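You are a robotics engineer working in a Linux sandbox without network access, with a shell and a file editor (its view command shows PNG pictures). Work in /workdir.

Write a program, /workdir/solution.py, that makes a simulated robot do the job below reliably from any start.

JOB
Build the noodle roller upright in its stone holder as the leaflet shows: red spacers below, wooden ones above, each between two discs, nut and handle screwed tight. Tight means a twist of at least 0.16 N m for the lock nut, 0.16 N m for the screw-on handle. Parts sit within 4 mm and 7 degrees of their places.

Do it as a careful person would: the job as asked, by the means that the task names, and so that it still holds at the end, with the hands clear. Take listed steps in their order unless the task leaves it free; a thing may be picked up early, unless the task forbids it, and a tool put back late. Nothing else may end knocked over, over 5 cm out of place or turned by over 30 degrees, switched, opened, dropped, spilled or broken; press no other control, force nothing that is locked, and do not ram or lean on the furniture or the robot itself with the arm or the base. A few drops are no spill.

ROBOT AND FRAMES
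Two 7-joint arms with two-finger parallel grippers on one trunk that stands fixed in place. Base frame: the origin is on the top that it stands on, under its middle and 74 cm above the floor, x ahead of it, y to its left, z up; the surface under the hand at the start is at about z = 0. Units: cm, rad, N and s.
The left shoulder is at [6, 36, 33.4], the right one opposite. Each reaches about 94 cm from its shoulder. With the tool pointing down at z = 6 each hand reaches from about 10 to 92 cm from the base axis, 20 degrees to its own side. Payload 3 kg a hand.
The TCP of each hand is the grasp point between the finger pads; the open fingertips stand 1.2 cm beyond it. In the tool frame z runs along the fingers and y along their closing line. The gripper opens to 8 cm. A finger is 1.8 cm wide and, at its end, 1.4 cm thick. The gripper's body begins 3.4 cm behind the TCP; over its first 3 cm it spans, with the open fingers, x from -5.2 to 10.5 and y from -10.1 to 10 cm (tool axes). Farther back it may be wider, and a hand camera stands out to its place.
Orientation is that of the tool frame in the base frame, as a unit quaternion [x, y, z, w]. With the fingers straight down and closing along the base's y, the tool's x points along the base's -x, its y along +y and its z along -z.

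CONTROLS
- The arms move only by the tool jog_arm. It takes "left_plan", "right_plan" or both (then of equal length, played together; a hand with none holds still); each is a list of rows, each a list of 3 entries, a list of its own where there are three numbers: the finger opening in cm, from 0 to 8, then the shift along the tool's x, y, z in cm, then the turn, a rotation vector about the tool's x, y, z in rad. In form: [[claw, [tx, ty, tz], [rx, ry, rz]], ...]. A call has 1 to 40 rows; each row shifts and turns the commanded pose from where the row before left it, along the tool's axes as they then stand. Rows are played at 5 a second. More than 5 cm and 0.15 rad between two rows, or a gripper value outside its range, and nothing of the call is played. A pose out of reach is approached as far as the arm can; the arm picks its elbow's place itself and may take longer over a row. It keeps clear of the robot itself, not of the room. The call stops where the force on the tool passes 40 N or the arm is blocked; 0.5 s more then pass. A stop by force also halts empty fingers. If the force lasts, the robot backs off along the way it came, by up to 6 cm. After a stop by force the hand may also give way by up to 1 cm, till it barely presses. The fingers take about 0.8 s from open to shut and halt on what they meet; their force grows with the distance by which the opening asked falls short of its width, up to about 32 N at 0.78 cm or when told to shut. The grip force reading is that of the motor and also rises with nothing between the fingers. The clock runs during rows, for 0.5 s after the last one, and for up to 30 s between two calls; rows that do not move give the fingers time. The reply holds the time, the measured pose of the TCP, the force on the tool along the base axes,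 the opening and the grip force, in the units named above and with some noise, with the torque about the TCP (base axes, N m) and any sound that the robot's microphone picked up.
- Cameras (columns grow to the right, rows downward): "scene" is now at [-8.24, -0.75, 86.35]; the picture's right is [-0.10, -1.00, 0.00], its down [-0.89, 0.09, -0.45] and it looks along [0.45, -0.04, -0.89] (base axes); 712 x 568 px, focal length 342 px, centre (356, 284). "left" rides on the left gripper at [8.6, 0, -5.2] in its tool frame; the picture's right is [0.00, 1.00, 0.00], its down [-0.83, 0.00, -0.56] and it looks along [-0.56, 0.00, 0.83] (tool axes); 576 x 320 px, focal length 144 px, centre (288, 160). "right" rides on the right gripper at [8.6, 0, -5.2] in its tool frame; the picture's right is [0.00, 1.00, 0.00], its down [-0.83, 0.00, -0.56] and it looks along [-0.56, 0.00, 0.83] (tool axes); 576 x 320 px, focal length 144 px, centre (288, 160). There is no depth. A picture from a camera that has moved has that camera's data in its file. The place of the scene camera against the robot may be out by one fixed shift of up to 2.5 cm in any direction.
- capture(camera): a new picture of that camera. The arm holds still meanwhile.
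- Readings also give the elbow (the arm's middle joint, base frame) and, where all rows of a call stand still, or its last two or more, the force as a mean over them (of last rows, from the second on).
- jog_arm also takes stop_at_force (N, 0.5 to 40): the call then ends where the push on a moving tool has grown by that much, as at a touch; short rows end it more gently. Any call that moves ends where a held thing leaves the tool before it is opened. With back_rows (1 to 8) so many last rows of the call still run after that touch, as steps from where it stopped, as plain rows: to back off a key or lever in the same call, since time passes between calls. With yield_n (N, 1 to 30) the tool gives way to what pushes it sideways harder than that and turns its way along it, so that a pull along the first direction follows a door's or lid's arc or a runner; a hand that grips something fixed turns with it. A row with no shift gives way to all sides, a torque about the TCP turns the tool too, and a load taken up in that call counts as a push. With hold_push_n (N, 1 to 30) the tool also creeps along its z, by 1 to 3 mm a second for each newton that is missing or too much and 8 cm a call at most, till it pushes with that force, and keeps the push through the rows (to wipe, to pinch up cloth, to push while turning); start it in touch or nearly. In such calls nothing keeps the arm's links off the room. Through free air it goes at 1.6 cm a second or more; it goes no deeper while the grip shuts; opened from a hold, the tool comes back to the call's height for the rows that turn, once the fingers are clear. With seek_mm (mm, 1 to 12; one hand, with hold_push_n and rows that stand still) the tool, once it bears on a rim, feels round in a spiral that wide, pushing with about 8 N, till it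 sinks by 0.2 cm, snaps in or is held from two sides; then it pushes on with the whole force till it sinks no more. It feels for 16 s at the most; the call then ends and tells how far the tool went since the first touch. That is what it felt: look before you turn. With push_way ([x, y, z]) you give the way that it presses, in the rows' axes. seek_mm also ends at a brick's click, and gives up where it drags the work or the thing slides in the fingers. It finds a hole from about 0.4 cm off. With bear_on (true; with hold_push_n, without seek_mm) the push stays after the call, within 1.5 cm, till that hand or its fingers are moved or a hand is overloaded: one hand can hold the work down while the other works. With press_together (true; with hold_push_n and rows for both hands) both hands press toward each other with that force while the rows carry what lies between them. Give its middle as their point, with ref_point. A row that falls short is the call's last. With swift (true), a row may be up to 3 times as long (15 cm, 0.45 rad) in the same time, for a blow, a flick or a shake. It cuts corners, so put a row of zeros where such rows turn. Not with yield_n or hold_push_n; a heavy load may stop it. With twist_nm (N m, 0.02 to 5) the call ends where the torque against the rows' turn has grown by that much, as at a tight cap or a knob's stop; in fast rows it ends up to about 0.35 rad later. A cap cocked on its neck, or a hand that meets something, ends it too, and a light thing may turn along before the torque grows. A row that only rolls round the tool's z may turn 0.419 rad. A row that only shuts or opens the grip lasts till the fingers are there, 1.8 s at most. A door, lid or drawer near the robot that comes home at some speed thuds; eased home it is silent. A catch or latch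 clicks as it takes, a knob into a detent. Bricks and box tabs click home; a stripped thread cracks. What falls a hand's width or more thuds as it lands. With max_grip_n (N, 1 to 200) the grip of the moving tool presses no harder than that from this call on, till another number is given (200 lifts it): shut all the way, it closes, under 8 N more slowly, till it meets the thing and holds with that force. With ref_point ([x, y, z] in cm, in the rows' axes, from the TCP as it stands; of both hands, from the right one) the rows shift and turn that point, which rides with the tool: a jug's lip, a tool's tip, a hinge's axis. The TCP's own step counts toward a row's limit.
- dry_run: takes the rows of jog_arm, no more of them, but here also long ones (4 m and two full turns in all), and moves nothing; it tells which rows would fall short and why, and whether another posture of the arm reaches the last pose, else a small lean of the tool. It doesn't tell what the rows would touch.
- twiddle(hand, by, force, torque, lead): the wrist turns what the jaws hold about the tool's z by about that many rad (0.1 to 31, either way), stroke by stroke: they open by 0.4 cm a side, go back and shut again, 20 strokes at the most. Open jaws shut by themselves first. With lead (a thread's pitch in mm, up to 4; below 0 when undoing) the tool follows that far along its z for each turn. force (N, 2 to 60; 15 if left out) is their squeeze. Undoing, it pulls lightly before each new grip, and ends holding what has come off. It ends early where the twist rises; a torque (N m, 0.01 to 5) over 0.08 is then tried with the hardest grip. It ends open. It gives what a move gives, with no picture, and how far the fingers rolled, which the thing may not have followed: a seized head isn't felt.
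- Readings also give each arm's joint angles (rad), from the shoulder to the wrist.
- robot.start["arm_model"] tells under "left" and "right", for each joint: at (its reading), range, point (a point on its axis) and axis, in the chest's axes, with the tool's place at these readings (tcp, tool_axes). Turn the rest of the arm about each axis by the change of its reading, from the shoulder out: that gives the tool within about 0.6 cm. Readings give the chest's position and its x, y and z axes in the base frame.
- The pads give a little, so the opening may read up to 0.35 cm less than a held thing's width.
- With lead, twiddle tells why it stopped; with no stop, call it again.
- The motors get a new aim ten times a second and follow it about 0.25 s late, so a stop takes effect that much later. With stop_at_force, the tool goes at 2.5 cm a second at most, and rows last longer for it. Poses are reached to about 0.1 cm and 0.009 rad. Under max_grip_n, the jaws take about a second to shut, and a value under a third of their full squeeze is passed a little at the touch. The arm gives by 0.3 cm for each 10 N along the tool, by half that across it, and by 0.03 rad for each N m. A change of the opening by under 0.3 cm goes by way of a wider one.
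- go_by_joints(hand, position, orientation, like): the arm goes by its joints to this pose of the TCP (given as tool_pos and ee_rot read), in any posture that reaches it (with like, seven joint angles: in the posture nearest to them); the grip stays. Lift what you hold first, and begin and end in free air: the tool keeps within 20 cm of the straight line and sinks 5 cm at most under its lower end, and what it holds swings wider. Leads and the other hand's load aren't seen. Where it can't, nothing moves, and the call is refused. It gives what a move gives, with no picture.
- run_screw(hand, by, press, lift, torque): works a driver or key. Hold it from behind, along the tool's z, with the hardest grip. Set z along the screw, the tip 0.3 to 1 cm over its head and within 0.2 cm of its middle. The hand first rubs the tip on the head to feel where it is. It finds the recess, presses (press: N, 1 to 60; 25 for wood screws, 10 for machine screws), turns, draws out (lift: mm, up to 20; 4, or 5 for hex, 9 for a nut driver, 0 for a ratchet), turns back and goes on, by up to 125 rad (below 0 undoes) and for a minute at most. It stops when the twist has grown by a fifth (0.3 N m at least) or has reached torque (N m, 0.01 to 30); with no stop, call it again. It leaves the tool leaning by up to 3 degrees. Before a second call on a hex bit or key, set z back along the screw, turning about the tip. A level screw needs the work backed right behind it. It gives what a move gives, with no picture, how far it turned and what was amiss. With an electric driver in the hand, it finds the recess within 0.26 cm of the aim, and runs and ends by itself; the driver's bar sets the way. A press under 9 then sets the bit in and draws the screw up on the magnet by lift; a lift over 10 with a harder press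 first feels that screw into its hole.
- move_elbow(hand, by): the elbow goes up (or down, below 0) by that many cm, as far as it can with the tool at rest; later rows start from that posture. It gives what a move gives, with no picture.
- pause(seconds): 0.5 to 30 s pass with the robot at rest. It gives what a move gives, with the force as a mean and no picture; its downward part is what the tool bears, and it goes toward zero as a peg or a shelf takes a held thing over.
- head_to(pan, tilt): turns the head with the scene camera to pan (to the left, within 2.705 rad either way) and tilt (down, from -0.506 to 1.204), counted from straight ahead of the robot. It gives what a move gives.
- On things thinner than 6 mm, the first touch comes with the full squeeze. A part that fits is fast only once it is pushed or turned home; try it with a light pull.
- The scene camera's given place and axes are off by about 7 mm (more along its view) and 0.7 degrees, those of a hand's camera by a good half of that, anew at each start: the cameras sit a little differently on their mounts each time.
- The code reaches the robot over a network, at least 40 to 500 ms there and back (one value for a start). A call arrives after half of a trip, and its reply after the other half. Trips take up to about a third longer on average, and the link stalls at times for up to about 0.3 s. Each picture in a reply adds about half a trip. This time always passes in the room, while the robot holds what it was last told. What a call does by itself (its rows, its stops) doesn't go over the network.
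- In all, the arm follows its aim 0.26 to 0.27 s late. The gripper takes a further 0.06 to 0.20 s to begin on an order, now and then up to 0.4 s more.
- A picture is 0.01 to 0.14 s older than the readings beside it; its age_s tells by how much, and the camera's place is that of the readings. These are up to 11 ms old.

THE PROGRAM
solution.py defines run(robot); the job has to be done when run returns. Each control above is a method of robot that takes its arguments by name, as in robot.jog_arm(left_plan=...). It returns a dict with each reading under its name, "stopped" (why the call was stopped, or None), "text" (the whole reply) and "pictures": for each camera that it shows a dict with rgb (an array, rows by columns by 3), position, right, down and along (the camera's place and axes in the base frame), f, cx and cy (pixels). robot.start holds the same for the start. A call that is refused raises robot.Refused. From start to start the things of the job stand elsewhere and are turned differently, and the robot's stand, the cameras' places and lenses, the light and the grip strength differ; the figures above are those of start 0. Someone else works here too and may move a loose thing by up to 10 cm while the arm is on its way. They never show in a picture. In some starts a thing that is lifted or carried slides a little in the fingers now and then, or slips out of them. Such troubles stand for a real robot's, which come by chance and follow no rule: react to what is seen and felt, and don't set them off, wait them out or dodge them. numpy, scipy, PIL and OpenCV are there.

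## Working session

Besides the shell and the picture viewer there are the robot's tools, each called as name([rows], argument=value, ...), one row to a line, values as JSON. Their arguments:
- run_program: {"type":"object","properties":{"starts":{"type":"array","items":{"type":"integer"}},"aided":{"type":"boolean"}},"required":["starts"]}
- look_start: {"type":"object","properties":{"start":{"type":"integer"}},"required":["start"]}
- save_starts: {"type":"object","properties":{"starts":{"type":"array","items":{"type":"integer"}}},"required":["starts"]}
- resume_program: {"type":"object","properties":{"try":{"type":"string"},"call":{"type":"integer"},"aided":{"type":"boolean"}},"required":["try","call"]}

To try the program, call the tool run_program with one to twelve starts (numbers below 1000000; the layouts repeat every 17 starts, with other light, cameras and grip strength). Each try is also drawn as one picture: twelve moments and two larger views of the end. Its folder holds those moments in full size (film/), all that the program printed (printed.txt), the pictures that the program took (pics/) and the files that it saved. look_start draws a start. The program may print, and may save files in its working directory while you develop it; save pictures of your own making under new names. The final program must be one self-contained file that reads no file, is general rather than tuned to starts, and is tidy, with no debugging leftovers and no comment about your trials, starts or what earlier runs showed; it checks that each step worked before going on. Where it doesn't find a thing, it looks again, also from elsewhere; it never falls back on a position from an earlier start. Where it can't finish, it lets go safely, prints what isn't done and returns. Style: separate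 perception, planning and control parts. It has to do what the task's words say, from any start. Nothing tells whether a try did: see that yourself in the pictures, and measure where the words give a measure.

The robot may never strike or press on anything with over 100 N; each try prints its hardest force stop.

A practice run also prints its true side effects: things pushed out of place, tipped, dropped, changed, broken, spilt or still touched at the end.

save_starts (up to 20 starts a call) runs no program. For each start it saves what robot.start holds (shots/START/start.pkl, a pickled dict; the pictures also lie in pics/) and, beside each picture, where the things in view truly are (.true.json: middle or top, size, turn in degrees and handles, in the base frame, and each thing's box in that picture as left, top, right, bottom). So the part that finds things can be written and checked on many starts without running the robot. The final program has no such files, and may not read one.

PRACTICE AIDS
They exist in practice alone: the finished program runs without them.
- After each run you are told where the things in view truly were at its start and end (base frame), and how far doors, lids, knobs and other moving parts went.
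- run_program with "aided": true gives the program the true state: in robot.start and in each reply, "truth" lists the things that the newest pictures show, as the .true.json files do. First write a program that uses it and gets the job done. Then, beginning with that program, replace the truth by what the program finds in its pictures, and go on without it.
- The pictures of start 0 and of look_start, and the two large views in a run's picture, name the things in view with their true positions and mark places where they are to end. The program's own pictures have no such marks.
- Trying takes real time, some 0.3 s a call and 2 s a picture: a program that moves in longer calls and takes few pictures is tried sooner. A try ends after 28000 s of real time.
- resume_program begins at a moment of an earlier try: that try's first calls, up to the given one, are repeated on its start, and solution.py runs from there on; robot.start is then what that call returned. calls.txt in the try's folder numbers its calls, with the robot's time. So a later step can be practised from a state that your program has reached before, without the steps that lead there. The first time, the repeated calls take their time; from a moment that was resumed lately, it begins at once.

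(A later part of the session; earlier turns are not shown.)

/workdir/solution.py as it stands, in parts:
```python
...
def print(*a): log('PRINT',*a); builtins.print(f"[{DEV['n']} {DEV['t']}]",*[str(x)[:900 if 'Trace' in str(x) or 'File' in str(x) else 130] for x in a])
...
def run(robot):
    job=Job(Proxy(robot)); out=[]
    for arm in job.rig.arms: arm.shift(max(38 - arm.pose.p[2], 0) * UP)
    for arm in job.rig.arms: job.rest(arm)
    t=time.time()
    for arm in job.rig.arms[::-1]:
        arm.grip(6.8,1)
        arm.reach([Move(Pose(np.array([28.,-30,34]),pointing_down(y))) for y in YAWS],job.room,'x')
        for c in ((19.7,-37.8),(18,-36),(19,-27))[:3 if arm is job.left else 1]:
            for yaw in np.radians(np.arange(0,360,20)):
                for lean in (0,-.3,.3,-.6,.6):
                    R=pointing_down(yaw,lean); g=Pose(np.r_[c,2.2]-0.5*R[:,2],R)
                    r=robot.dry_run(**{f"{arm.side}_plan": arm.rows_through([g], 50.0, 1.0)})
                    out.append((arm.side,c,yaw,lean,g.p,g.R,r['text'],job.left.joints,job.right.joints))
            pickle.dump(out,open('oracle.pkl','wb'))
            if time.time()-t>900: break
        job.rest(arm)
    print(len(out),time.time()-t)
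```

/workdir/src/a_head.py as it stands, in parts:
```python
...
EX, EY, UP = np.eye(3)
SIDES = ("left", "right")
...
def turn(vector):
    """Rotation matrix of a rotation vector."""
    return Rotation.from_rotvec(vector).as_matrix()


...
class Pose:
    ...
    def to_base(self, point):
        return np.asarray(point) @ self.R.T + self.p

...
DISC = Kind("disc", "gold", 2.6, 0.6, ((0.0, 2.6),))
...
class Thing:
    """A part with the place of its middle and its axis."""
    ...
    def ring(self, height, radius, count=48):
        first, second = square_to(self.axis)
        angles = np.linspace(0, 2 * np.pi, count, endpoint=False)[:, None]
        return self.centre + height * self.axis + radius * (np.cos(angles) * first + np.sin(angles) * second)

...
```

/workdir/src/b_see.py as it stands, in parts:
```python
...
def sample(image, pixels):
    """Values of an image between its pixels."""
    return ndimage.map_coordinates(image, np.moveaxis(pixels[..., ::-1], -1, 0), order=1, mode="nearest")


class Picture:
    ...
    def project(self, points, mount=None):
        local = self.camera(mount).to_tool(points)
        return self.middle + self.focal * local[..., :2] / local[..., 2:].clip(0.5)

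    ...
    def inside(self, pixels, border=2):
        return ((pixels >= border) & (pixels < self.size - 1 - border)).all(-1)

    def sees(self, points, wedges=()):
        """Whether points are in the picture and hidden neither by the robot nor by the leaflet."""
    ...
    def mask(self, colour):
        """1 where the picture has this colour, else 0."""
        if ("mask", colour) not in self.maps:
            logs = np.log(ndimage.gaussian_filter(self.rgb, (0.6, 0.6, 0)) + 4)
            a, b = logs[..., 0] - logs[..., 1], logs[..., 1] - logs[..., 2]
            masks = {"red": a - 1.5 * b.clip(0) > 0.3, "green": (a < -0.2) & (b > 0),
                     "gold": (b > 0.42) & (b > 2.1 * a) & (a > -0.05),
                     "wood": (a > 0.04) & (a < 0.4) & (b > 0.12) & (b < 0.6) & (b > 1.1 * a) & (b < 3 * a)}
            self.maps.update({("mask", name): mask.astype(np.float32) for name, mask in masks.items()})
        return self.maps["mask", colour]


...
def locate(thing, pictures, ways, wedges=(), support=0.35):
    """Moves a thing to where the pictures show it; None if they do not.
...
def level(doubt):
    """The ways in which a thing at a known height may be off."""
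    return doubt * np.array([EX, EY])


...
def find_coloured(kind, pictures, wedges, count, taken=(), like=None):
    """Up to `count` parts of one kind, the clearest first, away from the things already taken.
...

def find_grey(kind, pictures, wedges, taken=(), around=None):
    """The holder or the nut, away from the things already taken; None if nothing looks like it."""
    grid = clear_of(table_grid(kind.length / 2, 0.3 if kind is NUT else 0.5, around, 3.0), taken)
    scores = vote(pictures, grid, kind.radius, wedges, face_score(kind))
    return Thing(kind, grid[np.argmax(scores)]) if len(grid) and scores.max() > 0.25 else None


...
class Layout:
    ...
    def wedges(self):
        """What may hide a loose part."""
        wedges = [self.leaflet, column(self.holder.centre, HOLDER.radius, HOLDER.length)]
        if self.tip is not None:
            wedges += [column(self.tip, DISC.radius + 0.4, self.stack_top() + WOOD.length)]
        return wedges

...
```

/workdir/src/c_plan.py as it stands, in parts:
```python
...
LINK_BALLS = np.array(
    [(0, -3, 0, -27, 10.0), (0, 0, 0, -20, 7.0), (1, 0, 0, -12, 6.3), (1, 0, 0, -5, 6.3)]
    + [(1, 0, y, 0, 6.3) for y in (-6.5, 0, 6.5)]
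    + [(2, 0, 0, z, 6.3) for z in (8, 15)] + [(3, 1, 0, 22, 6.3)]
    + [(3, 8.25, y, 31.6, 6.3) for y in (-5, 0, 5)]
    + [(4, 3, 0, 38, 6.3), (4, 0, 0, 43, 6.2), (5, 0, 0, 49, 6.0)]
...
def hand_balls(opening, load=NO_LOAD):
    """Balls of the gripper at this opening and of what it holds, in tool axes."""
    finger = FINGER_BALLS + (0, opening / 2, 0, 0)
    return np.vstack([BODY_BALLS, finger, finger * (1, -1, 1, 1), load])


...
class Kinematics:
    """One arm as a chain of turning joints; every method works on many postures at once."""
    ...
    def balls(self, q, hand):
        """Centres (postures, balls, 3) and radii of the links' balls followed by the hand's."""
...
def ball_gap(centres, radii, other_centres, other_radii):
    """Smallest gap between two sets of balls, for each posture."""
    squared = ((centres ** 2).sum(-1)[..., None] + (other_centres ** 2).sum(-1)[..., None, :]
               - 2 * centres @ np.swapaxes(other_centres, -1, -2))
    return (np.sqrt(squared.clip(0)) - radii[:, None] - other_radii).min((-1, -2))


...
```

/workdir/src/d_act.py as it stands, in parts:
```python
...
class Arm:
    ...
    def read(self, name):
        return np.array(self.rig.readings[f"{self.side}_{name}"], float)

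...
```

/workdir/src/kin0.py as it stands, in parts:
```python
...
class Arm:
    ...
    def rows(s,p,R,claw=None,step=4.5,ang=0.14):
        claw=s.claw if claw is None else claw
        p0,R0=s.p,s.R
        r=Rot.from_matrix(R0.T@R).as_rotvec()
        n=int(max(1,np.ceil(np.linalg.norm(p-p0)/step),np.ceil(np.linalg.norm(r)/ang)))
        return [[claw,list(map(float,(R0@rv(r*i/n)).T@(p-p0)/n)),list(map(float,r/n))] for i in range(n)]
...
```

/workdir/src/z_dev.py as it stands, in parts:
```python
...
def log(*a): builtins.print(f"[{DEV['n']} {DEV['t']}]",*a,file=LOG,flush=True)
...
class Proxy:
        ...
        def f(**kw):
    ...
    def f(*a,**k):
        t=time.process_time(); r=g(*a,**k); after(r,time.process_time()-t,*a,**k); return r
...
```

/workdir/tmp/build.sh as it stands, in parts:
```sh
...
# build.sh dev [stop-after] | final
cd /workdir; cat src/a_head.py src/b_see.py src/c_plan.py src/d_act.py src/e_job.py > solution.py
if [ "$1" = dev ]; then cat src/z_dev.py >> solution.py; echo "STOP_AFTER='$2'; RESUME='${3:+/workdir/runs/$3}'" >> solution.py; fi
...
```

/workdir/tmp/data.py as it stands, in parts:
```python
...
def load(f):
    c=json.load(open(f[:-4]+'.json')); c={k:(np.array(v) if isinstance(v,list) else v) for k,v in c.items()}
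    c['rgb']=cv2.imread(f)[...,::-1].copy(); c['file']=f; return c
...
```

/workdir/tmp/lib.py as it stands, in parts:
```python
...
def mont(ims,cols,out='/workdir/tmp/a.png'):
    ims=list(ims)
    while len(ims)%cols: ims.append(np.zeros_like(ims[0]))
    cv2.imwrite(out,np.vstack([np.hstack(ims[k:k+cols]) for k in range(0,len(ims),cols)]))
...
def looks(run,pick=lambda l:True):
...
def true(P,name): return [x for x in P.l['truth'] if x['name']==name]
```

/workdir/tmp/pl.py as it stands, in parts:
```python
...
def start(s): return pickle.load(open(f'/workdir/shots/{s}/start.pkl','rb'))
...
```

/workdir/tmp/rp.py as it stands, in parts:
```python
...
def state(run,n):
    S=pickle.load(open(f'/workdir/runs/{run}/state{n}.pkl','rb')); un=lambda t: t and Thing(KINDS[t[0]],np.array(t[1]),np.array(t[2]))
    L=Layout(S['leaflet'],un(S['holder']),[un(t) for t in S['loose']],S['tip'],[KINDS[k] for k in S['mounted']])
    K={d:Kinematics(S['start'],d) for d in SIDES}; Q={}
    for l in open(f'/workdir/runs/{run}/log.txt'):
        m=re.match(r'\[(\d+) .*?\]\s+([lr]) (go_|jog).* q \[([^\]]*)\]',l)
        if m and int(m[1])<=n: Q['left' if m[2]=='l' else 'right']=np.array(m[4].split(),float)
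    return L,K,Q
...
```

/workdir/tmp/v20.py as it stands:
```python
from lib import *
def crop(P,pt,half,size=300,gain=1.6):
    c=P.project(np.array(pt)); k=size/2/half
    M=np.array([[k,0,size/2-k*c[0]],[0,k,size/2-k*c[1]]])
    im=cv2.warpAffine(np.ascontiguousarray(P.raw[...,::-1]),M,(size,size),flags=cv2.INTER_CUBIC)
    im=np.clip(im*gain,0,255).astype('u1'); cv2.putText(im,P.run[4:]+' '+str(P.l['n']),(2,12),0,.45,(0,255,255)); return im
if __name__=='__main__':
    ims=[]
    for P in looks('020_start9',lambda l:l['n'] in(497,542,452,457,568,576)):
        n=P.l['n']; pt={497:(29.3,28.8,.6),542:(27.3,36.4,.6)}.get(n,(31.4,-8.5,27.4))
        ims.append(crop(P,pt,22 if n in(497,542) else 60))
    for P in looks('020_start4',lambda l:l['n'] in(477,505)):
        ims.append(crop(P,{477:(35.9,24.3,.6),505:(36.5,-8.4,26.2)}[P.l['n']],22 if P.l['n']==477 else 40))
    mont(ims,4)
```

run_program(starts=[5], aided=true)

```text
start 5: the program crashed; ended at 49 s after 101 calls; force stops 0; side effects: none; picture: runs/021_start5/film.png
truly, at the start (base frame, cm): roller spindle middle [17.1, 11.2, 1.0], turned 138.0 degrees; fluted disc middle [20.0, -21.4, 2.2], turned -91.0 degrees; short spacer middle [27.5, -4.8, 0.6], turned -123.0 degrees; fluted disc middle [19.9, -29.6, 2.2], turned -91.0 degrees; short spacer middle [35.9, 6.1, 0.6], turned 61.0 degrees; fluted disc middle [19.7, -37.8, 2.2], turned -91.0 degrees; short spacer middle [36.5, 13.5, 0.6], turned -85.0 degrees; long spacer middle [31.8, 14.4, 1.3], turned 177.0 degrees; fluted disc middle [27.9, -25.6, 2.2], turned -91.0 degrees; long spacer middle [43.0, 4.3, 1.3], turned -89.0 degrees; fluted disc middle [27.8, -33.8, 2.2], turned -91.0 degrees; long spacer middle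 [46.4, 12.8, 1.3], turned -101.0 degrees; fluted disc middle [27.6, -42.0, 2.2], turned -91.0 degrees; lock nut middle [26.7, 27.2, 0.6], turned -119.0 degrees; screw-on handle middle [39.8, 27.8, 4.0], turned -89.0 degrees; leaflet middle [56.5, -13.5, 13.3], turned -92.0 degrees
truly, at the end (base frame, cm): roller spindle middle [17.1, 11.2, 1.0], turned 138.0 degrees; fluted disc middle [20.0, -21.4, 2.2], turned -91.0 degrees; short spacer middle [27.5, -4.8, 0.6], turned -123.0 degrees; fluted disc middle [19.9, -29.6, 2.2], turned -91.0 degrees; short spacer middle [35.9, 6.1, 0.6], turned 61.0 degrees; fluted disc middle [19.7, -37.8, 2.2], turned -91.0 degrees; short spacer middle [36.5, 13.5, 0.6], turned -85.0 degrees; fluted disc middle [19.6, -46.0, 2.2], turned -91.0 degrees; long spacer middle [31.8, 14.4, 1.3], turned 177.0 degrees; fluted disc middle [27.9, -25.6, 2.2], turned -91.0 degrees; long spacer middle [43.0, 4.3, 1.3], turned -89.0 degrees; fluted disc middle [27.8, -33.8, 2.2], turned -91.0 degrees; long spacer middle [46.4, 12.8, 1.3], turned -101.0 degrees; fluted disc middle [27.6, -42.0, 2.2], turned -91.0 degrees; lock nut middle [26.7, 27.2, 0.6], turned -119.0 degrees; screw-on handle middle [39.8, 27.8, 4.0], turned -89.0 degrees
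Traceback (most recent call last):
  File "solution.py", line 1800, in run
    arm.reach([Move(Pose(np.array([28.,-30,34]),pointing_down(y))) for y in YAWS],job.room,'x')
    ~~~~~~~~~^^^^^^^^^^^^^^^^^^^^^^^^^^^^^^^^^^^^^^^^^^^^^^^^^^^^^^^^^^^^^^^^^^^^^^^^^^^^^^^^^^
  File "solution.py", line 1290, in reach
    raise Setback(f"the {self.side} arm finds no way to {purpose}")
<run_path>.Setback: the left arm finds no way to x
```

```bash
cd /workdir && python3 - <<'E'
import pickle,numpy as np,re
O=pickle.load(open('runs/021_start5/oracle.pkl','rb'))
for o in O:
    t=o[6]; s='OK' if 'every row' in t else 'other' if 'another posture' in t else 'no'
    if s!='no' or o[3]==0: print(o[0][0],round(np.degrees(o[2])),o[3],s,re.sub(r'.*?\(row \d+: ','',t)[:60] if s!='OK' else '')
E
sed -i 's/np.array(\[28.,-30,34\])/np.array([28.,-28,42])/; s/job.rig.arms\[::-1\]:$/job.rig.arms[:1]:/' solution.py; tail -14 solution.py | head -4
```

```text
r 0 0 no joint 2, 4 at its end (1 is at the shoulder); short by 0.6 c
r 20 0 no joint 2, 4 at its end (1 is at the shoulder); short by 3.4 c
r 40 0 no the arm would meet the robot's body; short by 4.3 cm and 0.3
r 60 0 no the arm would meet the robot's body; short by 3.9 cm and 0.2
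r 80 0 no joint 2, 4 at its end (1 is at the shoulder); short by 8.9 c
r 100 0 no joint 2, 4 at its end (1 is at the shoulder); short by 8.9 c
r 120 0 no joint 2, 4 at its end (1 is at the shoulder); short by 8.9 c
r 120 0.6 other joint 2, 4 at its end (1 is at the shoulder); short by 5.4 c
r 140 0 no joint 2, 4 at its end (1 is at the shoulder); short by 25.5 
r 140 0.6 other joint 2, 4 at its end (1 is at the shoulder); short by 20.4 
r 160 0 no joint 2, 4 at its end (1 is at the shoulder); short by 25.5 
r 160 0.3 other joint 2, 4 at its end (1 is at the shoulder); short by 23.5 
r 160 0.6 other the arm would meet the robot's body; short by 18.9 cm and 0.
r 180 0 no joint 2, 4 at its end (1 is at the shoulder); short by 25.5 
r 180 0.3 other joint 2, 4 at its end (1 is at the shoulder); short by 23.2 
r 180 0.6 other the arm would meet the robot's body; short by 18.2 cm and 0.
r 200 0 no joint 2, 4 at its end (1 is at the shoulder); short by 25.5 
r 200 0.6 other the arm would meet the robot's body; short by 17.9 cm and 0.
r 220 0 no joint 2, 4 at its end (1 is at the shoulder); short by 25.5 
r 240 0 no joint 2, 4 at its end (1 is at the shoulder); short by 8.9 c
r 260 0 no joint 2, 4 at its end (1 is at the shoulder); short by 8.9 c
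r 280 0 no joint 2, 4 at its end (1 is at the shoulder); short by 8.9 c
r 300 0 no joint 2, 4 at its end (1 is at the shoulder); short by 3.4 c
r 300 -0.6 other joint 2, 4 at its end (1 is at the shoulder); short by 5.4 c
r 320 0 no joint 2, 4 at its end (1 is at the shoulder); short by 3.5 c
r 340 0 no joint 2, 4 at its end (1 is at the shoulder); short by 3.4 c
    t=time.time()
    for arm in job.rig.arms[:1]:
        arm.grip(6.8,1)
        arm.reach([Move(Pose(np.array([28.,-28,42]),pointing_down(y))) for y in YAWS],job.room,'x')
```

run_program(starts=[5], aided=true)

```text
start 5: the program ran to its end; ended at 107 s after 281 calls; force stops 0; side effects: none; picture: runs/022_start5/film.png
truly, at the start (base frame, cm): roller spindle middle [17.1, 11.2, 1.0], turned 138.0 degrees; fluted disc middle [20.0, -21.4, 2.2], turned -91.0 degrees; short spacer middle [27.5, -4.8, 0.6], turned -123.0 degrees; fluted disc middle [19.9, -29.6, 2.2], turned -91.0 degrees; short spacer middle [35.9, 6.1, 0.6], turned 61.0 degrees; fluted disc middle [19.7, -37.8, 2.2], turned -91.0 degrees; short spacer middle [36.5, 13.5, 0.6], turned -85.0 degrees; long spacer middle [31.8, 14.4, 1.3], turned 177.0 degrees; fluted disc middle [27.9, -25.6, 2.2], turned -91.0 degrees; long spacer middle [43.0, 4.3, 1.3], turned -89.0 degrees; fluted disc middle [27.8, -33.8, 2.2], turned -91.0 degrees; long spacer middle [46.4, 12.8, 1.3], turned -101.0 degrees; fluted disc middle [27.6, -42.0, 2.2], turned -91.0 degrees; lock nut middle [26.7, 27.2, 0.6], turned -119.0 degrees; screw-on handle middle [39.8, 27.8, 4.0], turned -89.0 degrees; leaflet middle [56.5, -13.5, 13.3], turned -92.0 degrees
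truly, at the end (base frame, cm): roller spindle middle [17.1, 11.2, 1.0], turned 138.0 degrees; fluted disc middle [20.0, -21.4, 2.2], turned -91.0 degrees; short spacer middle [27.5, -4.8, 0.6], turned -123.0 degrees; fluted disc middle [19.9, -29.6, 2.2], turned -91.0 degrees; short spacer middle [35.9, 6.1, 0.6], turned 61.0 degrees; fluted disc middle [19.7, -37.8, 2.2], turned -91.0 degrees; short spacer middle [36.5, 13.5, 0.6], turned -85.0 degrees; fluted disc middle [19.6, -46.0, 2.2], turned -91.0 degrees; long spacer middle [31.8, 14.4, 1.3], turned 177.0 degrees; fluted disc middle [27.9, -25.6, 2.2], turned -91.0 degrees; long spacer middle [43.0, 4.3, 1.3], turned -89.0 degrees; fluted disc middle [27.8, -33.8, 2.2], turned -91.0 degrees; long spacer middle [46.4, 12.8, 1.3], turned -101.0 degrees; fluted disc middle [27.6, -42.0, 2.2], turned -91.0 degrees; lock nut middle [26.7, 27.2, 0.6], turned -119.0 degrees; screw-on handle middle [39.8, 27.8, 4.0], turned -89.0 degrees
[11 106.5] 270 241.28616189956665
```

```bash
cd /workdir/tmp && cat > o1.py <<'E'
from pl import *
import re
O=pickle.load(open('/workdir/runs/022_start5/oracle.pkl','rb'))
st=start(5); K={d:Kinematics(st,d) for d in SIDES}
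c,r=K['right'].balls(O[0][8][None],hand_balls(8.)); c=c[0]; print(O[0][8]); print(np.c_[c[:8],r[:8]])
hand=hand_balls(6.8); rows=[]
for o in O:
    t=o[6]; s='OK' if 'every row' in t else 'ot' if 'another posture' in t else 'no'
    P=Pose(o[4],o[5]); h=P.to_base(hand[:,:3]); link=LINK_BALLS[:,0]
    g=[ball_gap(h,hand[:,3],c[:len(link)][link==k],r[:len(link)][link==k]) for k in (0,1,2)]
    rad=(np.hypot(h[:,0]-6,h[:,1]+36)-hand[:,3])
    rows.append((o[1],round(np.degrees(o[2])),o[3],s,np.array(g),rad.min(),h[np.argmin(rad),2]))
for cc in sorted({x[0] for x in rows}):
    print(cc)
    for lean in (-.6,-.3,0,.3,.6): print(f'{lean:5}',' '.join(f'{x[3]}{x[4][0]:4.1f}' for x in rows if x[0]==cc and x[2]==lean))
for x in sorted(rows,key=lambda x:-x[4][0])[:60]: print(x)
E
python3 o1.py | sed 's/np.float64//g; s/array//'
```

```text
[ 0.4  -0.66 -0.62  2.59 -0.4   1.15 -1.69]
[[  2.99 -36.01   6.4   10.  ]
 [  5.99 -36.01  13.4    7.  ]
 [  5.99 -36.01  21.4    6.3 ]
 [  5.99 -36.01  28.4    6.3 ]
 [  8.54 -41.99  33.4    6.3 ]
 [  5.99 -36.01  33.4    6.3 ]
 [  3.44 -30.03  33.4    6.3 ]
 [  1.47 -37.94  39.72   6.3 ]]
(18, -36)
 -0.6 no-1.7 no-1.4 no-0.4 no-0.4 no-3.4 no-5.6 no-6.1 no-5.5 no-4.2 no-5.1 no-4.3 no-5.5 no-6.1 no-5.6 no-3.4 no-0.4 no-0.4 no-1.4
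 -0.3 no-4.6 no-3.7 no-1.6 no-1.7 no-4.2 no-5.5 no-5.0 no-3.1 no-2.6 no-3.1 no-2.6 no-3.0 no-5.0 no-5.5 no-4.2 no-1.7 no-1.6 no-3.7
    0 no-6.7 no-5.4 no-2.6 no-3.2 no-5.0 no-5.0 no-3.2 no-0.5 no-0.7 no-1.0 no-0.7 no-0.5 no-3.2 no-5.0 no-5.0 no-3.2 no-2.5 no-5.4
  0.3 no-9.1 no-6.9 no-3.2 no-5.0 no-5.5 no-4.2 no-1.7 no 1.1 no 1.3 no 1.2 no 1.3 no 1.2 no-1.7 no-4.2 no-5.5 no-5.0 no-3.1 no-6.9
  0.6 no-7.9 no-6.1 no-5.5 no-6.1 no-5.6 no-3.4 no-0.4 no 2.4 OK 3.4 OK 3.4 no 3.4 no 2.4 no-0.4 no-3.4 no-5.6 no-6.1 no-5.5 no-6.1
(19, -27)
 -0.6 ot 3.0 OK 2.3 OK 2.1 OK 2.6 OK 3.6 no 0.9 no-1.6 no-2.7 no-3.0 no-1.5 no-1.6 no-1.5 no-1.6 no-3.1 no-2.7 no-1.5 no 1.1 ot 4.1
 -0.3 no 1.0 no-0.5 no-0.9 no 0.2 ot 2.3 no-0.1 no-1.9 no-2.0 no-1.3 no 0.7 no 0.3 no 0.3 no 1.1 no-0.9 no-2.0 no-1.8 no 0.0 no 2.7
    0 no-1.4 no-3.3 no-3.2 no-1.2 no 1.0 no-1.1 no-1.9 no-1.0 no 0.8 no 2.9 no 2.4 OK 2.4 OK 2.9 no 1.0 no-1.1 no-1.9 no-1.0 no 0.8
  0.3 no-2.6 no-5.3 no-5.2 no-2.4 no-0.9 no-2.0 no-1.8 no 0.0 no 2.7 OK 4.7 OK 4.5 OK 4.5 OK 4.7 OK 2.5 no-0.1 no-1.9 no-2.0 no-1.3
  0.6 no-2.2 no-5.0 no-4.9 no-2.0 no-3.1 no-2.7 no-1.5 no 1.1 OK 4.1 OK 6.2 OK 6.7 OK 6.7 OK 6.1 OK 3.9 no 0.9 no-1.6 no-2.7 no-3.0
(19.7, -37.8)
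 -0.6 no 0.2 no 0.7 no 1.7 no 0.2 no-2.6 no-4.2 no-4.6 no-3.4 no-2.9 no-3.2 no-2.5 no-4.3 no-4.3 no-3.4 no-1.0 no 2.1 no 0.9 no 0.2
 -0.3 no-2.7 no-1.4 no 0.8 no-1.0 no-3.1 no-3.7 no-2.9 no-0.7 no-1.1 no-1.3 no-0.5 no-2.4 no-3.7 no-3.5 no-1.9 no 0.7 no-0.9 no-2.5
    0 no-4.9 no-3.1 no-0.2 no-2.3 no-3.4 no-2.9 no-0.9 no 1.5 no 0.9 no 0.8 no 1.2 no-0.0 no-2.3 no-3.4 no-2.9 no-0.9 no-2.1 no-4.4
  0.3 no-7.1 no-4.5 no-2.4 no-3.7 no-3.5 no-1.9 no 0.7 no 3.2 ot 3.0 OK 3.0 no 3.1 no 1.8 no-1.0 no-3.1 no-3.7 no-2.9 no-3.1 no-6.3
  0.6 no-6.5 no-3.9 no-4.3 no-4.3 no-3.4 no-1.0 no 2.1 no 4.5 no 5.1 OK 5.2 OK 5.0 no 3.2 no 0.2 no-2.6 no-4.2 no-4.6 no-3.4 no-5.8
((19, -27), 200, 0.6, 'OK', ([ 6.7 , 11.39, 27.5 ]), (13.868512298329083), (9.540930153795534))
((19, -27), 220, 0.6, 'OK', ([ 6.7 , 11.4 , 27.52]), (13.889699807051432), (9.540930153795532))
((19, -27), 180, 0.6, 'OK', ([ 6.23, 11.21, 27.38]), (12.90288113127262), (2.3976248656882624))
((19, -27), 240, 0.6, 'OK', ([ 6.15, 11.31, 27.42]), (13.535415152968874), (2.3976248656882624))
((19.7, -37.8), 180, 0.6, 'OK', ([ 5.16,  9.74, 26.09]), (11.892939509191184), (9.540930153795532))
((19.7, -37.8), 160, 0.6, 'no', ([ 5.14,  9.72, 26.04]), (11.881658151534307), (9.540930153795529))
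((19.7, -37.8), 200, 0.6, 'OK', ([ 4.96,  9.62, 26.05]), (11.463967968678546), (2.397624865688263))
((19, -27), 240, 0.3, 'OK', ([ 4.73,  9.28, 25.98]), (11.83784015321708), (9.444007902631126))
((19, -27), 180, 0.3, 'OK', ([ 4.71,  9.35, 26.  ]), (11.963957307696784), (9.444007902631126))
((19, -27), 220, 0.3, 'OK', ([ 4.55,  9.2 , 25.92]), (11.69528697782371), (9.444007902631126))
((19, -27), 200, 0.3, 'OK', ([ 4.54,  9.22, 25.93]), (11.739644272735358), (9.444007902631128))
((19.7, -37.8), 140, 0.6, 'no', ([ 4.46,  9.56, 25.89]), (11.120094303209386), (2.3976248656882624))
((19, -27), 160, 0.6, 'OK', ([ 4.1 ,  9.99, 26.7 ]), (11.076820761170026), (7.0694801279671005))
((19, -27), 340, -0.6, 'ot', ([ 4.1 ,  6.93, 23.01]), (11.076820761170026), (7.069480127967101))
((19, -27), 260, 0.6, 'OK', ([ 3.91, 11.05, 27.05]), (12.25317844142581), (2.3976248656882624))
((19, -27), 80, -0.6, 'OK', ([ 3.56,  6.43, 22.87]), (10.551510577036339), (13.48045061045105))
((18, -36), 180, 0.6, 'OK', ([ 3.4 ,  8.29, 25.22]), (10.081501424883854), (9.540930153795532))
((18, -36), 200, 0.6, 'no', ([ 3.36,  8.22, 25.2 ]), (10.037175958878176), (9.540930153795534))
((18, -36), 160, 0.6, 'OK', ([ 3.36,  8.22, 25.14]), (10.037175958878176), (9.540930153795529))
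((19.7, -37.8), 220, 0.6, 'no', ([ 3.25,  9.36, 25.9 ]), (10.184636638875388), (2.3976248656882624))
((19.7, -37.8), 140, 0.3, 'no', ([ 3.24,  7.73, 24.17]), (9.941123227315593), (9.444007902631126))
((19.7, -37.8), 200, 0.3, 'no', ([ 3.14,  7.7 , 24.63]), (9.872694196648801), (9.444007902631128))
((19.7, -37.8), 160, 0.3, 'ot', ([ 3.03,  7.63, 24.64]), (9.732575728037236), (9.444007902631125))
((19, -27), 0, -0.6, 'ot', ([ 3.  ,  5.95, 22.41]), (9.988692862542372), (13.480450610451053))
((19.7, -37.8), 180, 0.3, 'OK', ([ 2.99,  7.61, 24.6 ]), (9.70845393293849), (9.444007902631126))
((19, -27), 240, 0, 'OK', ([ 2.93,  7.97, 24.46]), (10.035399466117283), (8.7))
((19, -27), 180, 0, 'no', ([ 2.89,  7.21, 24.18]), (10.175167302944923), (11.5))
((19, -27), 160, 0.3, 'no', ([ 2.68,  7.42, 24.48]), (9.604432137380028), (7.836485285841073))
((19, -27), 340, -0.3, 'no', ([ 2.68,  7.11, 23.69]), (9.604432137380032), (7.836485285841075))
((19, -27), 60, -0.6, 'OK', ([ 2.6 ,  5.61, 22.33]), (9.586233063397685), (13.480450610451053))
((19, -27), 260, 0.3, 'OK', ([ 2.5 ,  8.47, 24.77]), (10.968505909979937), (7.836485285841075))
((19, -27), 220, 0, 'OK', ([ 2.42,  7.67, 25.16]), (9.630625947855243), (8.7))
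((18, -36), 220, 0.6, 'no', ([ 2.41,  8.02, 25.09]), (8.888969560916737), (2.3976248656882624))
((18, -36), 140, 0.6, 'no', ([ 2.41,  8.02, 24.97]), (8.888969560916737), (2.3976248656882624))
((19, -27), 200, 0, 'no', ([ 2.4 ,  7.76, 25.19]), (9.757556039567522), (8.700000000000003))
((19, -27), 20, -0.6, 'OK', ([ 2.28,  5.34, 22.08]), (9.266092473848598), (13.48045061045105))
((19, -27), 80, -0.3, 'ot', ([ 2.26,  6.22, 23.45]), (9.14628243505702), (11.81988305674066))
((19, -27), 40, -0.6, 'OK', ([ 2.13,  5.22, 22.05]), (9.119388288078188), (13.480450610451053))
((19.7, -37.8), 120, 0.6, 'no', ([ 2.05,  8.99, 24.88]), (9.811338013095463), (7.069480127967101))
((19.7, -37.8), 300, -0.6, 'no', ([ 2.05,  5.16, 21.97]), (9.05000469720532), (13.480450610451053))
((19.7, -37.8), 220, 0.3, 'no', ([ 1.78,  6.91, 24.24]), (9.007755195832909), (7.836485285841075))
((19.7, -37.8), 40, -0.6, 'no', ([ 1.74,  4.9 , 21.33]), (8.739078935584157), (13.480450610451053))
((19.7, -37.8), 140, 0, 'no', ([ 1.52,  6.09, 22.52]), (8.328019496847094), (8.7))
((18, -36), 160, 0.3, 'no', ([ 1.32,  6.29, 23.87]), (7.974106966992099), (9.444007902631125))
((18, -36), 200, 0.3, 'no', ([ 1.32,  6.29, 23.83]), (7.974106966992099), (9.444007902631128))
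((19.7, -37.8), 200, 0, 'no', ([ 1.24,  6.59, 23.87]), (8.133878874739867), (8.700000000000003))
((18, -36), 180, 0.3, 'no', ([ 1.22,  6.24, 23.82]), (7.877203631359083), (9.444007902631126))
((18, -36), 220, 0.3, 'no', ([ 1.15,  6.42, 23.9 ]), (8.248339758215586), (9.444007902631126))
((18, -36), 140, 0.3, 'no', ([ 1.14,  6.42, 23.06]), (8.248339758215586), (9.444007902631126))
((19, -27), 240, -0.3, 'no', ([ 1.09,  6.32, 23.42]), (8.227081423376188), (8.808371189690158))
((19, -27), 320, -0.6, 'no', ([ 1.07,  7.55, 23.77]), (8.047316684681823), (7.069480127967101))
((19, -27), 140, 0.6, 'no', ([ 1.07,  7.55, 25.02]), (8.047316684681826), (7.069480127967101))
((19, -27), 0, -0.3, 'no', ([ 1.  ,  5.33, 22.63]), (7.976311634254363), (11.819883056740661))
((19, -27), 80, 0, 'no', ([ 0.97,  6.14, 23.16]), (8.542073669917006), (9.299999999999999))
((19, -27), 260, 0, 'no', ([ 0.97,  6.14, 23.16]), (8.801156297974305), (11.5))
((19.7, -37.8), 320, -0.6, 'no', ([ 0.94,  4.24, 21.35]), (7.925430934431108), (13.48045061045105))
((19.7, -37.8), 160, 0, 'no', ([ 0.93,  6.31, 23.81]), (7.728519734877426), (8.7))
((19, -27), 100, -0.6, 'no', ([ 0.89,  7.53, 23.61]), (9.444441794733784), (7.069480127967101))
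((19, -27), 280, 0.6, 'no', ([ 0.89,  8.68, 25.33]), (9.444441794733788), (7.069480127967101))
((19, -27), 160, 0, 'no', ([ 0.85,  5.29, 22.95]), (7.665361761687839), (11.499999999999996))
```

```bash
cd /workdir/tmp && cat > v30.py <<'E'
from v20 import *
ims=[]
for run,ns,pt in (('020_start11',range(485,520),(30.3,-33.1,2.4)),('020_start11',range(523,556),None),('020_start11',[309],(29.2,-41.2,2.2)),('020_start5',[301],None)):
    for P in looks(run,lambda l:l['n'] in ns and l['side']=='right'):
        T=true(P,'fluted disc'); T2=[x for x in T if 3<x['tilt']<177]
        if run=='020_start5': T2=[min(T,key=lambda x:np.linalg.norm(x['centre']-P.l['pose'].p))]
        c=np.array(pt if pt else T2[0]['centre']) if pt or T2 else None
        if c is None or not P.sees(c): continue
        print(P.l['n'],c,[(x['centre'],x['tilt'],x['yaw']) for x in T2])
        ims.append(crop(P,c,P.focal*7/np.linalg.norm(c-P.stated.p),260,1.3))
mont(ims,6)
E
python3 v30.py
```

```text
490 [ 30.3 -33.1   2.4] [([30.3, -33.1, 2.4], 29, -111.0)]
504 [ 30.3 -33.1   2.4] [([30.3, -33.1, 2.4], 29, -111.0)]
507 [ 30.3 -33.1   2.4] [([30.3, -33.1, 2.4], 29, -111.0)]
509 [ 30.3 -33.1   2.4] [([30.3, -33.1, 2.4], 29, -111.0)]
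511 [ 30.3 -33.1   2.4] [([30.3, -33.1, 2.4], 29, -111.0)]
513 [ 30.3 -33.1   2.4] [([30.3, -33.1, 2.4], 29, -111.0)]
514 [ 30.3 -33.1   2.4] [([30.3, -33.1, 2.4], 29, -111.0)]
519 [ 30.3 -33.1   2.4] [([30.3, -33.1, 2.4], 29, -111.0)]
529 [ 27.2 -30.4   1.1] [([27.2, -30.4, 1.1], 22, -103.0)]
546 [ 27.2 -30.4   1.1] [([27.2, -30.4, 1.1], 22, -103.0)]
548 [ 27.2 -30.4   1.1] [([27.2, -30.4, 1.1], 22, -103.0)]
550 [ 27.2 -30.4   1.1] [([27.2, -30.4, 1.1], 22, -103.0)]
552 [ 27.2 -30.4   1.1] [([27.2, -30.4, 1.1], 22, -103.0)]
554 [ 27.2 -30.4   1.1] [([27.2, -30.4, 1.1], 22, -103.0)]
555 [ 27.2 -30.4   1.1] [([27.2, -30.4, 1.1], 22, -103.0)]
309 [ 29.2 -41.2   2.2] []
301 [ 20.  -21.4   2.2] [([20.0, -21.4, 2.2], 0, -91.0)]
```

View /workdir/tmp/a.png

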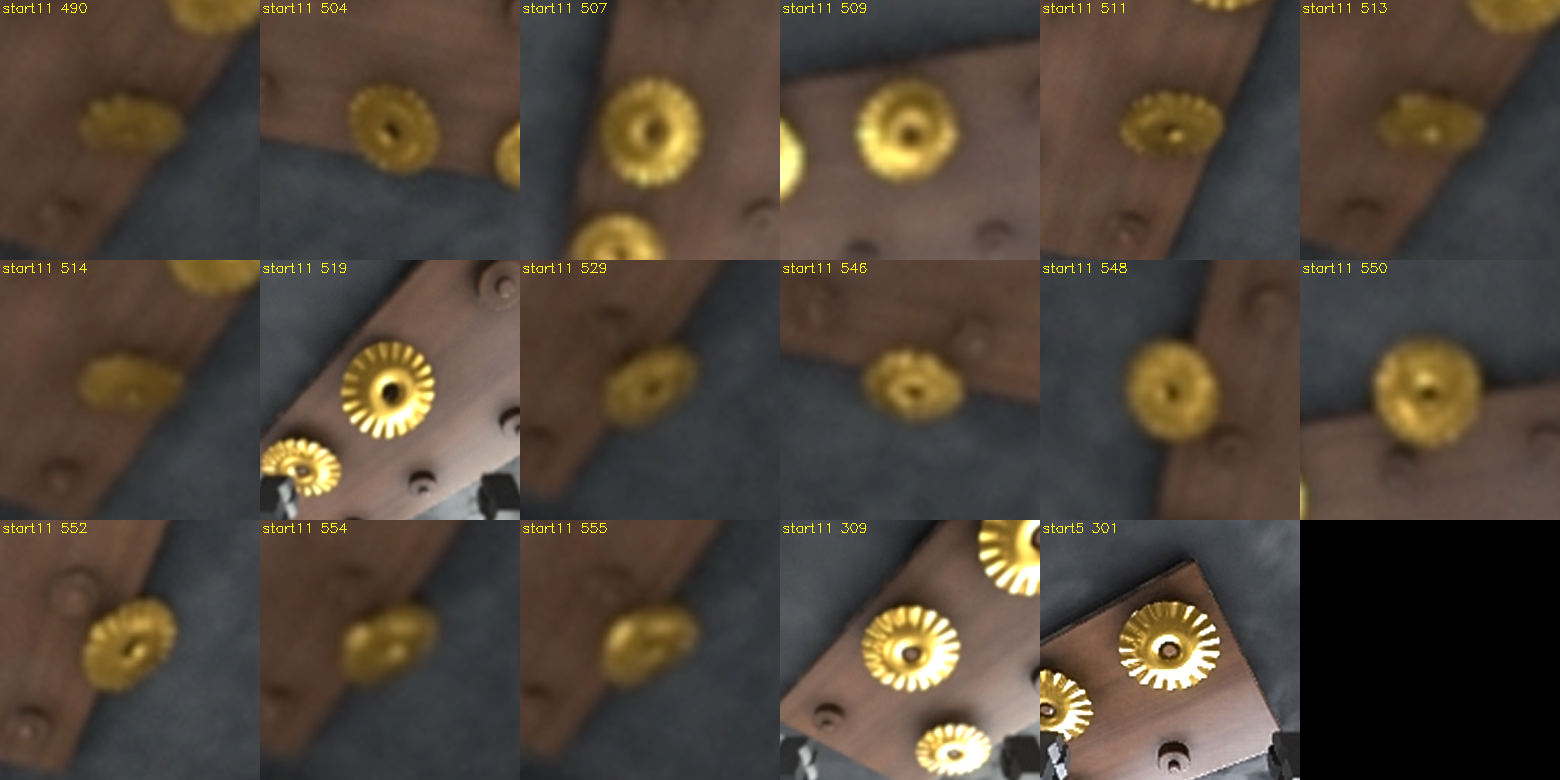

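```bash
cd /workdir && python3 - <<'E'
import re
s=open('src/b_see.py').read()
s=s.replace('''            self.maps.update({("mask", name): mask.astype(np.float32) for name, mask in masks.items()})
''','''            masks["gold"] |= ndimage.binary_dilation(masks["gold"], iterations=3) & (logs[..., 1] > 5.25)    # glints
            self.maps.update({("mask", name): mask.astype(np.float32) for name, mask in masks.items()})
''')
s=s.replace('''def find_grey(kind''','''def find_askew(disc, pictures, wedges):
    """A disc with its true height and tilt, for after a fall it may lean on a peg or on the board's edge."""
    pictures = [picture for picture in pictures if picture.sees(disc.ring(0.0, DISC.radius, 8), wedges).all()
                and np.linalg.norm(disc.centre - picture.stated.p) < 40]
    if len(pictures) < 3:
        return disc
    circle, random = Thing(DISC, np.zeros(3)).ring(0.0, 1.0, 20), np.random.default_rng(0)
    masks = [ndimage.gaussian_filter(picture.mask("gold"), 1.2) for picture in pictures]
    mean, spread = np.r_[disc.centre, 0, 0], np.array([0.6, 0.6, 0.8, 0.3, 0.3])
    for _ in range(9):
        trials = random.normal(mean, spread, (200, 5))
        spokes = np.einsum("nij,kj->nki", turn(trials[:, 3:] @ (EX, EY)), circle)
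        inner, outer = (trials[:, None, :3] + radius * spokes for radius in (2.3, 3.0))
        scores = sum(sample(mask, picture.project(inner)) - sample(mask, picture.project(outer))
                     for mask, picture in zip(masks, pictures)).mean(1)
        best = trials[np.argsort(-scores)[:25]]
        mean, spread = best.mean(0), 1.15 * best.std(0)
    found = Thing(DISC, mean[:3], turn(mean[3:] @ (EX, EY)) @ UP)
    return found


def find_grey(kind''')
open('src/b_see.py','w').write(s)
E
cd tmp && cat > t20.py <<'E'
from rp import *
import re
def surveys(run):
    """yield (n, pictures) of each complete look_around"""
    ns=[]; out=[]
    for l in open(f'/workdir/runs/{run}/log.txt'):
        m=re.match(r'\[(\d+) .*?\] (LOOK|SURVEY \S+ \S+ pics (\d+)\+(\d+))',l)
        if not m: continue
        if m[2]=='LOOK': ns.append(int(m[1]))
        elif int(m[4]): 
            g=ns[-int(m[3])-int(m[4]):]
            if not out or out[-1]!=g: out.append(g)
    return out
def laststate(run,n):
    k=max(int(f.split('state')[-1][:-4]) for f in glob.glob(f'/workdir/runs/{run}/state*.pkl') if int(f.split('state')[-1][:-4])<=max(n,60))
    return state(run,k)[0]
if __name__=='__main__':
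  for run in sys.argv[1:]:
    for g in surveys(run)[:5]:
        Ps=looks(run,lambda l:l['n'] in g); L=laststate(run,g[0]); W=L.wedges()
        T={tuple(x['centre']):x for P in Ps for x in true(P,'fluted disc') if x['centre'][2]<6}
        t=time.time(); D=find_coloured(DISC,Ps,W,len(T),[L.holder]); t1=time.time()-t; t=time.time(); out=[]
        for d in D:
            d=locate(d,Ps,level(.3),W) or d; f=find_askew(d,Ps,W); x=min(T.values(),key=lambda x:np.linalg.norm(x['centre']-d.centre))
            out.append(np.r_[f.centre-x['centre'],np.degrees(np.arccos(f.axis[2])),x['tilt']])
            if x['tilt']>3 or x['centre'][2]<2: print('   tilted',d.centre,f.centre,f.axis,x)
        if out: o=np.array(out); o=o[o[:,4]<3]; print(run,g[0],len(T),len(D),round(t1,1),round(time.time()-t,1),'max err',len(o) and np.abs(o).max(0))
E
python3 t20.py 020_start11 020_start13 020_start5 020_start8 020_start2 020_start6 020_start4
```

```text
020_start11 11 7 7 0.7 0.5 max err [0.13 0.13 0.22 4.03 0.  ]
020_start11 193 5 5 0.7 0.3 max err [0.14 0.14 0.17 5.97 0.  ]
020_start11 323 4 4 0.7 0.2 max err [0.11 0.12 0.12 5.29 0.  ]
   tilted [ 30.25 -33.31   2.2 ] [ 30.25 -33.31   2.2 ] [0. 0. 1.] {'name': 'fluted disc', 'centre': [30.3, -33.1, 2.4], 'size': [5.2, 5.2, 0.6], 'yaw': -111.0, 'tilt': 29, 'foot_top_z': [0.6, 4.1]}
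020_start11 493 2 2 0.7 0.1 max err [0.01 0.12 0.   0.   0.  ]
   tilted [ 27.14 -30.74   0.3 ] [ 27.14 -30.74   0.3 ] [0. 0. 1.] {'name': 'fluted disc', 'centre': [27.2, -30.4, 1.1], 'size': [5.2, 5.2, 0.6], 'yaw': -103.0, 'tilt': 22, 'foot_top_z': [-0.2, 2.3]}
020_start11 533 2 2 0.7 0.1 max err [0.   0.09 0.   0.   0.  ]
020_start13 10 7 7 0.6 0.6 max err [0.09 0.12 0.16 4.99 0.  ]
   tilted [34.59 -6.89  0.3 ] [34.59 -6.91  0.25] [-0.05 -0.03  1.  ] {'name': 'fluted disc', 'centre': [34.6, -6.9, 0.3], 'size': [5.2, 5.2, 0.6], 'yaw': -50.0, 'tilt': 180, 'foot_top_z': [0.0, 0.6]}
020_start13 298 4 4 0.7 0.3 max err [0.06 0.06 0.19 3.78 0.  ]
   tilted [34.55 -6.88  0.3 ] [34.54 -6.97  0.19] [-0.03 -0.01  1.  ] {'name': 'fluted disc', 'centre': [34.6, -6.9, 0.3], 'size': [5.2, 5.2, 0.6], 'yaw': -50.0, 'tilt': 180, 'foot_top_z': [0.0, 0.6]}
020_start13 326 4 4 0.7 0.3 max err [0.07 0.05 0.12 3.11 0.  ]
020_start5 12 7 7 0.6 0.3 max err [0.17 0.13 0.   0.   0.  ]
020_start5 52 7 7 0.6 0.3 max err [0.18 0.12 0.   0.   0.  ]
020_start5 311 4 4 0.7 0.1 max err [0.18 0.13 0.   0.   0.  ]
020_start5 530 1 1 0.7 0.1 max err [0.08 0.11 0.   0.   0.  ]
020_start5 581 1 1 0.7 0.1 max err [0.1  0.15 0.   0.   0.  ]
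020_start8 10 7 7 0.6 0.5 max err [0.13 0.12 0.14 8.   0.  ]
020_start8 231 4 4 0.7 0.3 max err [0.11 0.1  0.1  6.98 0.  ]
020_start8 277 4 4 0.7 0.3 max err [0.12 0.13 0.13 6.34 0.  ]
020_start2 10 7 7 0.6 0.5 max err [0.03 0.12 0.21 4.27 0.  ]
020_start2 135 6 6 0.8 0.4 max err [0.03 0.14 0.15 5.61 0.  ]
020_start6 11 7 7 0.6 0.5 max err [0.16 0.1  0.29 4.82 0.  ]
020_start6 117 6 6 0.7 0.4 max err [0.15 0.12 0.19 5.47 0.  ]
020_start4 12 7 7 0.6 0.5 max err [0.11 0.24 0.31 4.36 0.  ]
020_start4 57 7 7 0.6 0.5 max err [0.1  0.19 0.25 4.84 0.  ]
```

```bash
cd /workdir/tmp && python3 - <<'E'
from t20 import *
for run,k in (('020_start11',3),('020_start5',0)):
    g=surveys(run)[k]; Ps=looks(run,lambda l:l['n'] in g); L=laststate(run,g[0]); W=L.wedges()
    T={tuple(x['centre']):x for P in Ps for x in true(P,'fluted disc') if x['centre'][2]<6}
    for c in list(T)[:3]:
        d=Thing(DISC,np.array(c)); print(c)
        for P in Ps: print('   ',P.l['n'],P.l['side'],P.stated.p,np.linalg.norm(d.centre-P.stated.p).round(),P.sees(d.ring(0,2.6,8),W).sum(),P.sees(d.ring(0,2.6,8)).sum(),P.inside(P.project(d.ring(0,2.6,8))).sum())
E
```

```text
(30.3, -33.1, 2.4)
    493 left [47.88  4.86 27.84] 49.0 8 8 8
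    495 left [34.12 14.29 19.93] 51.0 0 8 8
    497 left [22.79  4.83 23.36] 44.0 8 8 8
    499 left [37.72 -3.48 19.04] 35.0 0 0 0
    502 left [45.02 44.17 38.2 ] 86.0 3 8 8
    504 right [ 49.28 -31.32  27.58] 32.0 8 8 8
    507 right [ 30.54 -11.49  39.07] 43.0 8 8 8
    509 right [ 15.6  -22.85  42.55] 44.0 8 8 8
    511 right [ 35.59 -44.96  27.63] 28.0 8 8 8
    513 right [ 43.66 -54.53  38.17] 44.0 8 8 8
(28.3, -41.7, 2.2)
    493 left [47.88  4.86 27.84] 57.0 8 8 8
    495 left [34.12 14.29 19.93] 59.0 0 8 8
    497 left [22.79  4.83 23.36] 51.0 0 0 0
    499 left [37.72 -3.48 19.04] 43.0 0 0 0
    502 left [45.02 44.17 38.2 ] 95.0 3 8 8
    504 right [ 49.28 -31.32  27.58] 35.0 8 8 8
    507 right [ 30.54 -11.49  39.07] 48.0 8 8 8
    509 right [ 15.6  -22.85  42.55] 46.0 8 8 8
    511 right [ 35.59 -44.96  27.63] 27.0 8 8 8
    513 right [ 43.66 -54.53  38.17] 41.0 8 8 8
(20.0, -21.4, 2.2)
    12 left [48.38 10.78 27.16] 50.0 8 8 8
    16 left [34.75 20.31 19.2 ] 47.0 8 8 8
    18 left [28.32 10.85 22.78] 39.0 0 0 0
    20 left [34.66  1.79 18.36] 32.0 0 0 0
    24 left [44.92 44.08 38.2 ] 79.0 8 8 8
    26 right [ 47.54 -30.37  31.39] 41.0 8 8 8
    28 right [ 26.93 -10.54  39.36] 39.0 8 8 8
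    30 right [ 11.93 -21.96  42.89] 41.0 8 8 8
    32 right [ 39.47 -48.22  38.43] 49.0 8 8 8
    34 right [ 43.48 -54.51  38.2 ] 54.0 8 8 8
(19.9, -29.6, 2.2)
    12 left [48.38 10.78 27.16] 55.0 8 8 8
    16 left [34.75 20.31 19.2 ] 55.0 8 8 8
    18 left [28.32 10.85 22.78] 46.0 0 0 0
    20 left [34.66  1.79 18.36] 38.0 0 0 0
    24 left [44.92 44.08 38.2 ] 86.0 8 8 8
    26 right [ 47.54 -30.37  31.39] 40.0 8 8 8
    28 right [ 26.93 -10.54  39.36] 42.0 8 8 8
    30 right [ 11.93 -21.96  42.89] 42.0 8 8 8
    32 right [ 39.47 -48.22  38.43] 45.0 8 8 8
    34 right [ 43.48 -54.51  38.2 ] 50.0 8 8 8
(19.7, -37.8, 2.2)
    12 left [48.38 10.78 27.16] 62.0 8 8 8
    16 left [34.75 20.31 19.2 ] 62.0 8 8 8
    18 left [28.32 10.85 22.78] 54.0 0 0 0
    20 left [34.66  1.79 18.36] 45.0 0 0 0
    24 left [44.92 44.08 38.2 ] 93.0 8 8 8
    26 right [ 47.54 -30.37  31.39] 41.0 8 8 8
    28 right [ 26.93 -10.54  39.36] 47.0 8 8 8
    30 right [ 11.93 -21.96  42.89] 44.0 8 8 8
    32 right [ 39.47 -48.22  38.43] 43.0 8 8 8
    34 right [ 43.48 -54.51  38.2 ] 46.0 8 8 8
```

```bash
cd /workdir/tmp && sed -i 's/np.linalg.norm(disc.centre - picture.stated.p) < 40\]/np.linalg.norm(disc.centre - picture.stated.p) < 56]/' ../src/b_see.py && python3 t20.py 020_start11 020_start5 020_start8 020_start10 020_start14 | cut -c1-200
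```

```text
020_start11 11 7 7 0.7 0.6 max err [0.08 0.13 0.22 4.37 0.  ]
020_start11 193 5 5 0.7 0.4 max err [0.09 0.16 0.28 6.42 0.  ]
020_start11 323 4 4 0.7 0.3 max err [0.09 0.09 0.13 6.24 0.  ]
   tilted [ 30.25 -33.31   2.2 ] [ 30.3  -33.31   2.32] [0.03 0.52 0.85] {'name': 'fluted disc', 'centre': [30.3, -33.1, 2.4], 'size': [5.2, 5.2, 0.6], 'yaw': -111.0, 'tilt': 29, 'foot_top_z': [0.6, 4
020_start11 493 2 2 0.7 0.2 max err [0.02 0.07 0.02 5.08 0.  ]
   tilted [ 27.14 -30.74   0.3 ] [ 27.29 -30.62   0.93] [-0.34  0.11  0.93] {'name': 'fluted disc', 'centre': [27.2, -30.4, 1.1], 'size': [5.2, 5.2, 0.6], 'yaw': -103.0, 'tilt': 22, 'foot_top_z': [-0.
020_start11 533 2 2 0.7 0.2 max err [0.02 0.06 0.   3.37 0.  ]
020_start5 12 7 7 0.6 0.5 max err [0.25 0.14 0.32 5.62 0.  ]
020_start5 52 7 7 0.6 0.5 max err [0.25 0.15 0.29 5.58 0.  ]
020_start5 311 4 4 0.7 0.3 max err [0.24 0.18 0.14 5.   0.  ]
020_start5 530 1 1 0.7 0.1 max err [0.2  0.12 0.13 2.47 0.  ]
020_start5 581 1 1 0.7 0.1 max err [0.35 0.12 0.35 3.8  0.  ]
020_start8 10 7 7 0.6 0.6 max err [0.07 0.09 0.15 3.86 0.  ]
020_start8 231 4 4 0.7 0.3 max err [0.07 0.1  0.13 4.95 0.  ]
020_start8 277 4 4 0.7 0.3 max err [0.07 0.13 0.14 3.7  0.  ]
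020_start10 12 7 7 0.6 0.6 max err [0.2  0.14 0.22 3.19 0.  ]
020_start10 398 1 1 0.7 0.1 max err [0.09 0.16 0.12 1.57 0.  ]
020_start10 432 1 1 0.7 0.1 max err [0.08 0.17 0.13 1.9  0.  ]
020_start10 463 1 1 0.7 0.1 max err [0.1  0.16 0.15 2.43 0.  ]
020_start14 11 7 7 0.6 0.5 max err [0.06 0.16 0.22 2.47 0.  ]
```

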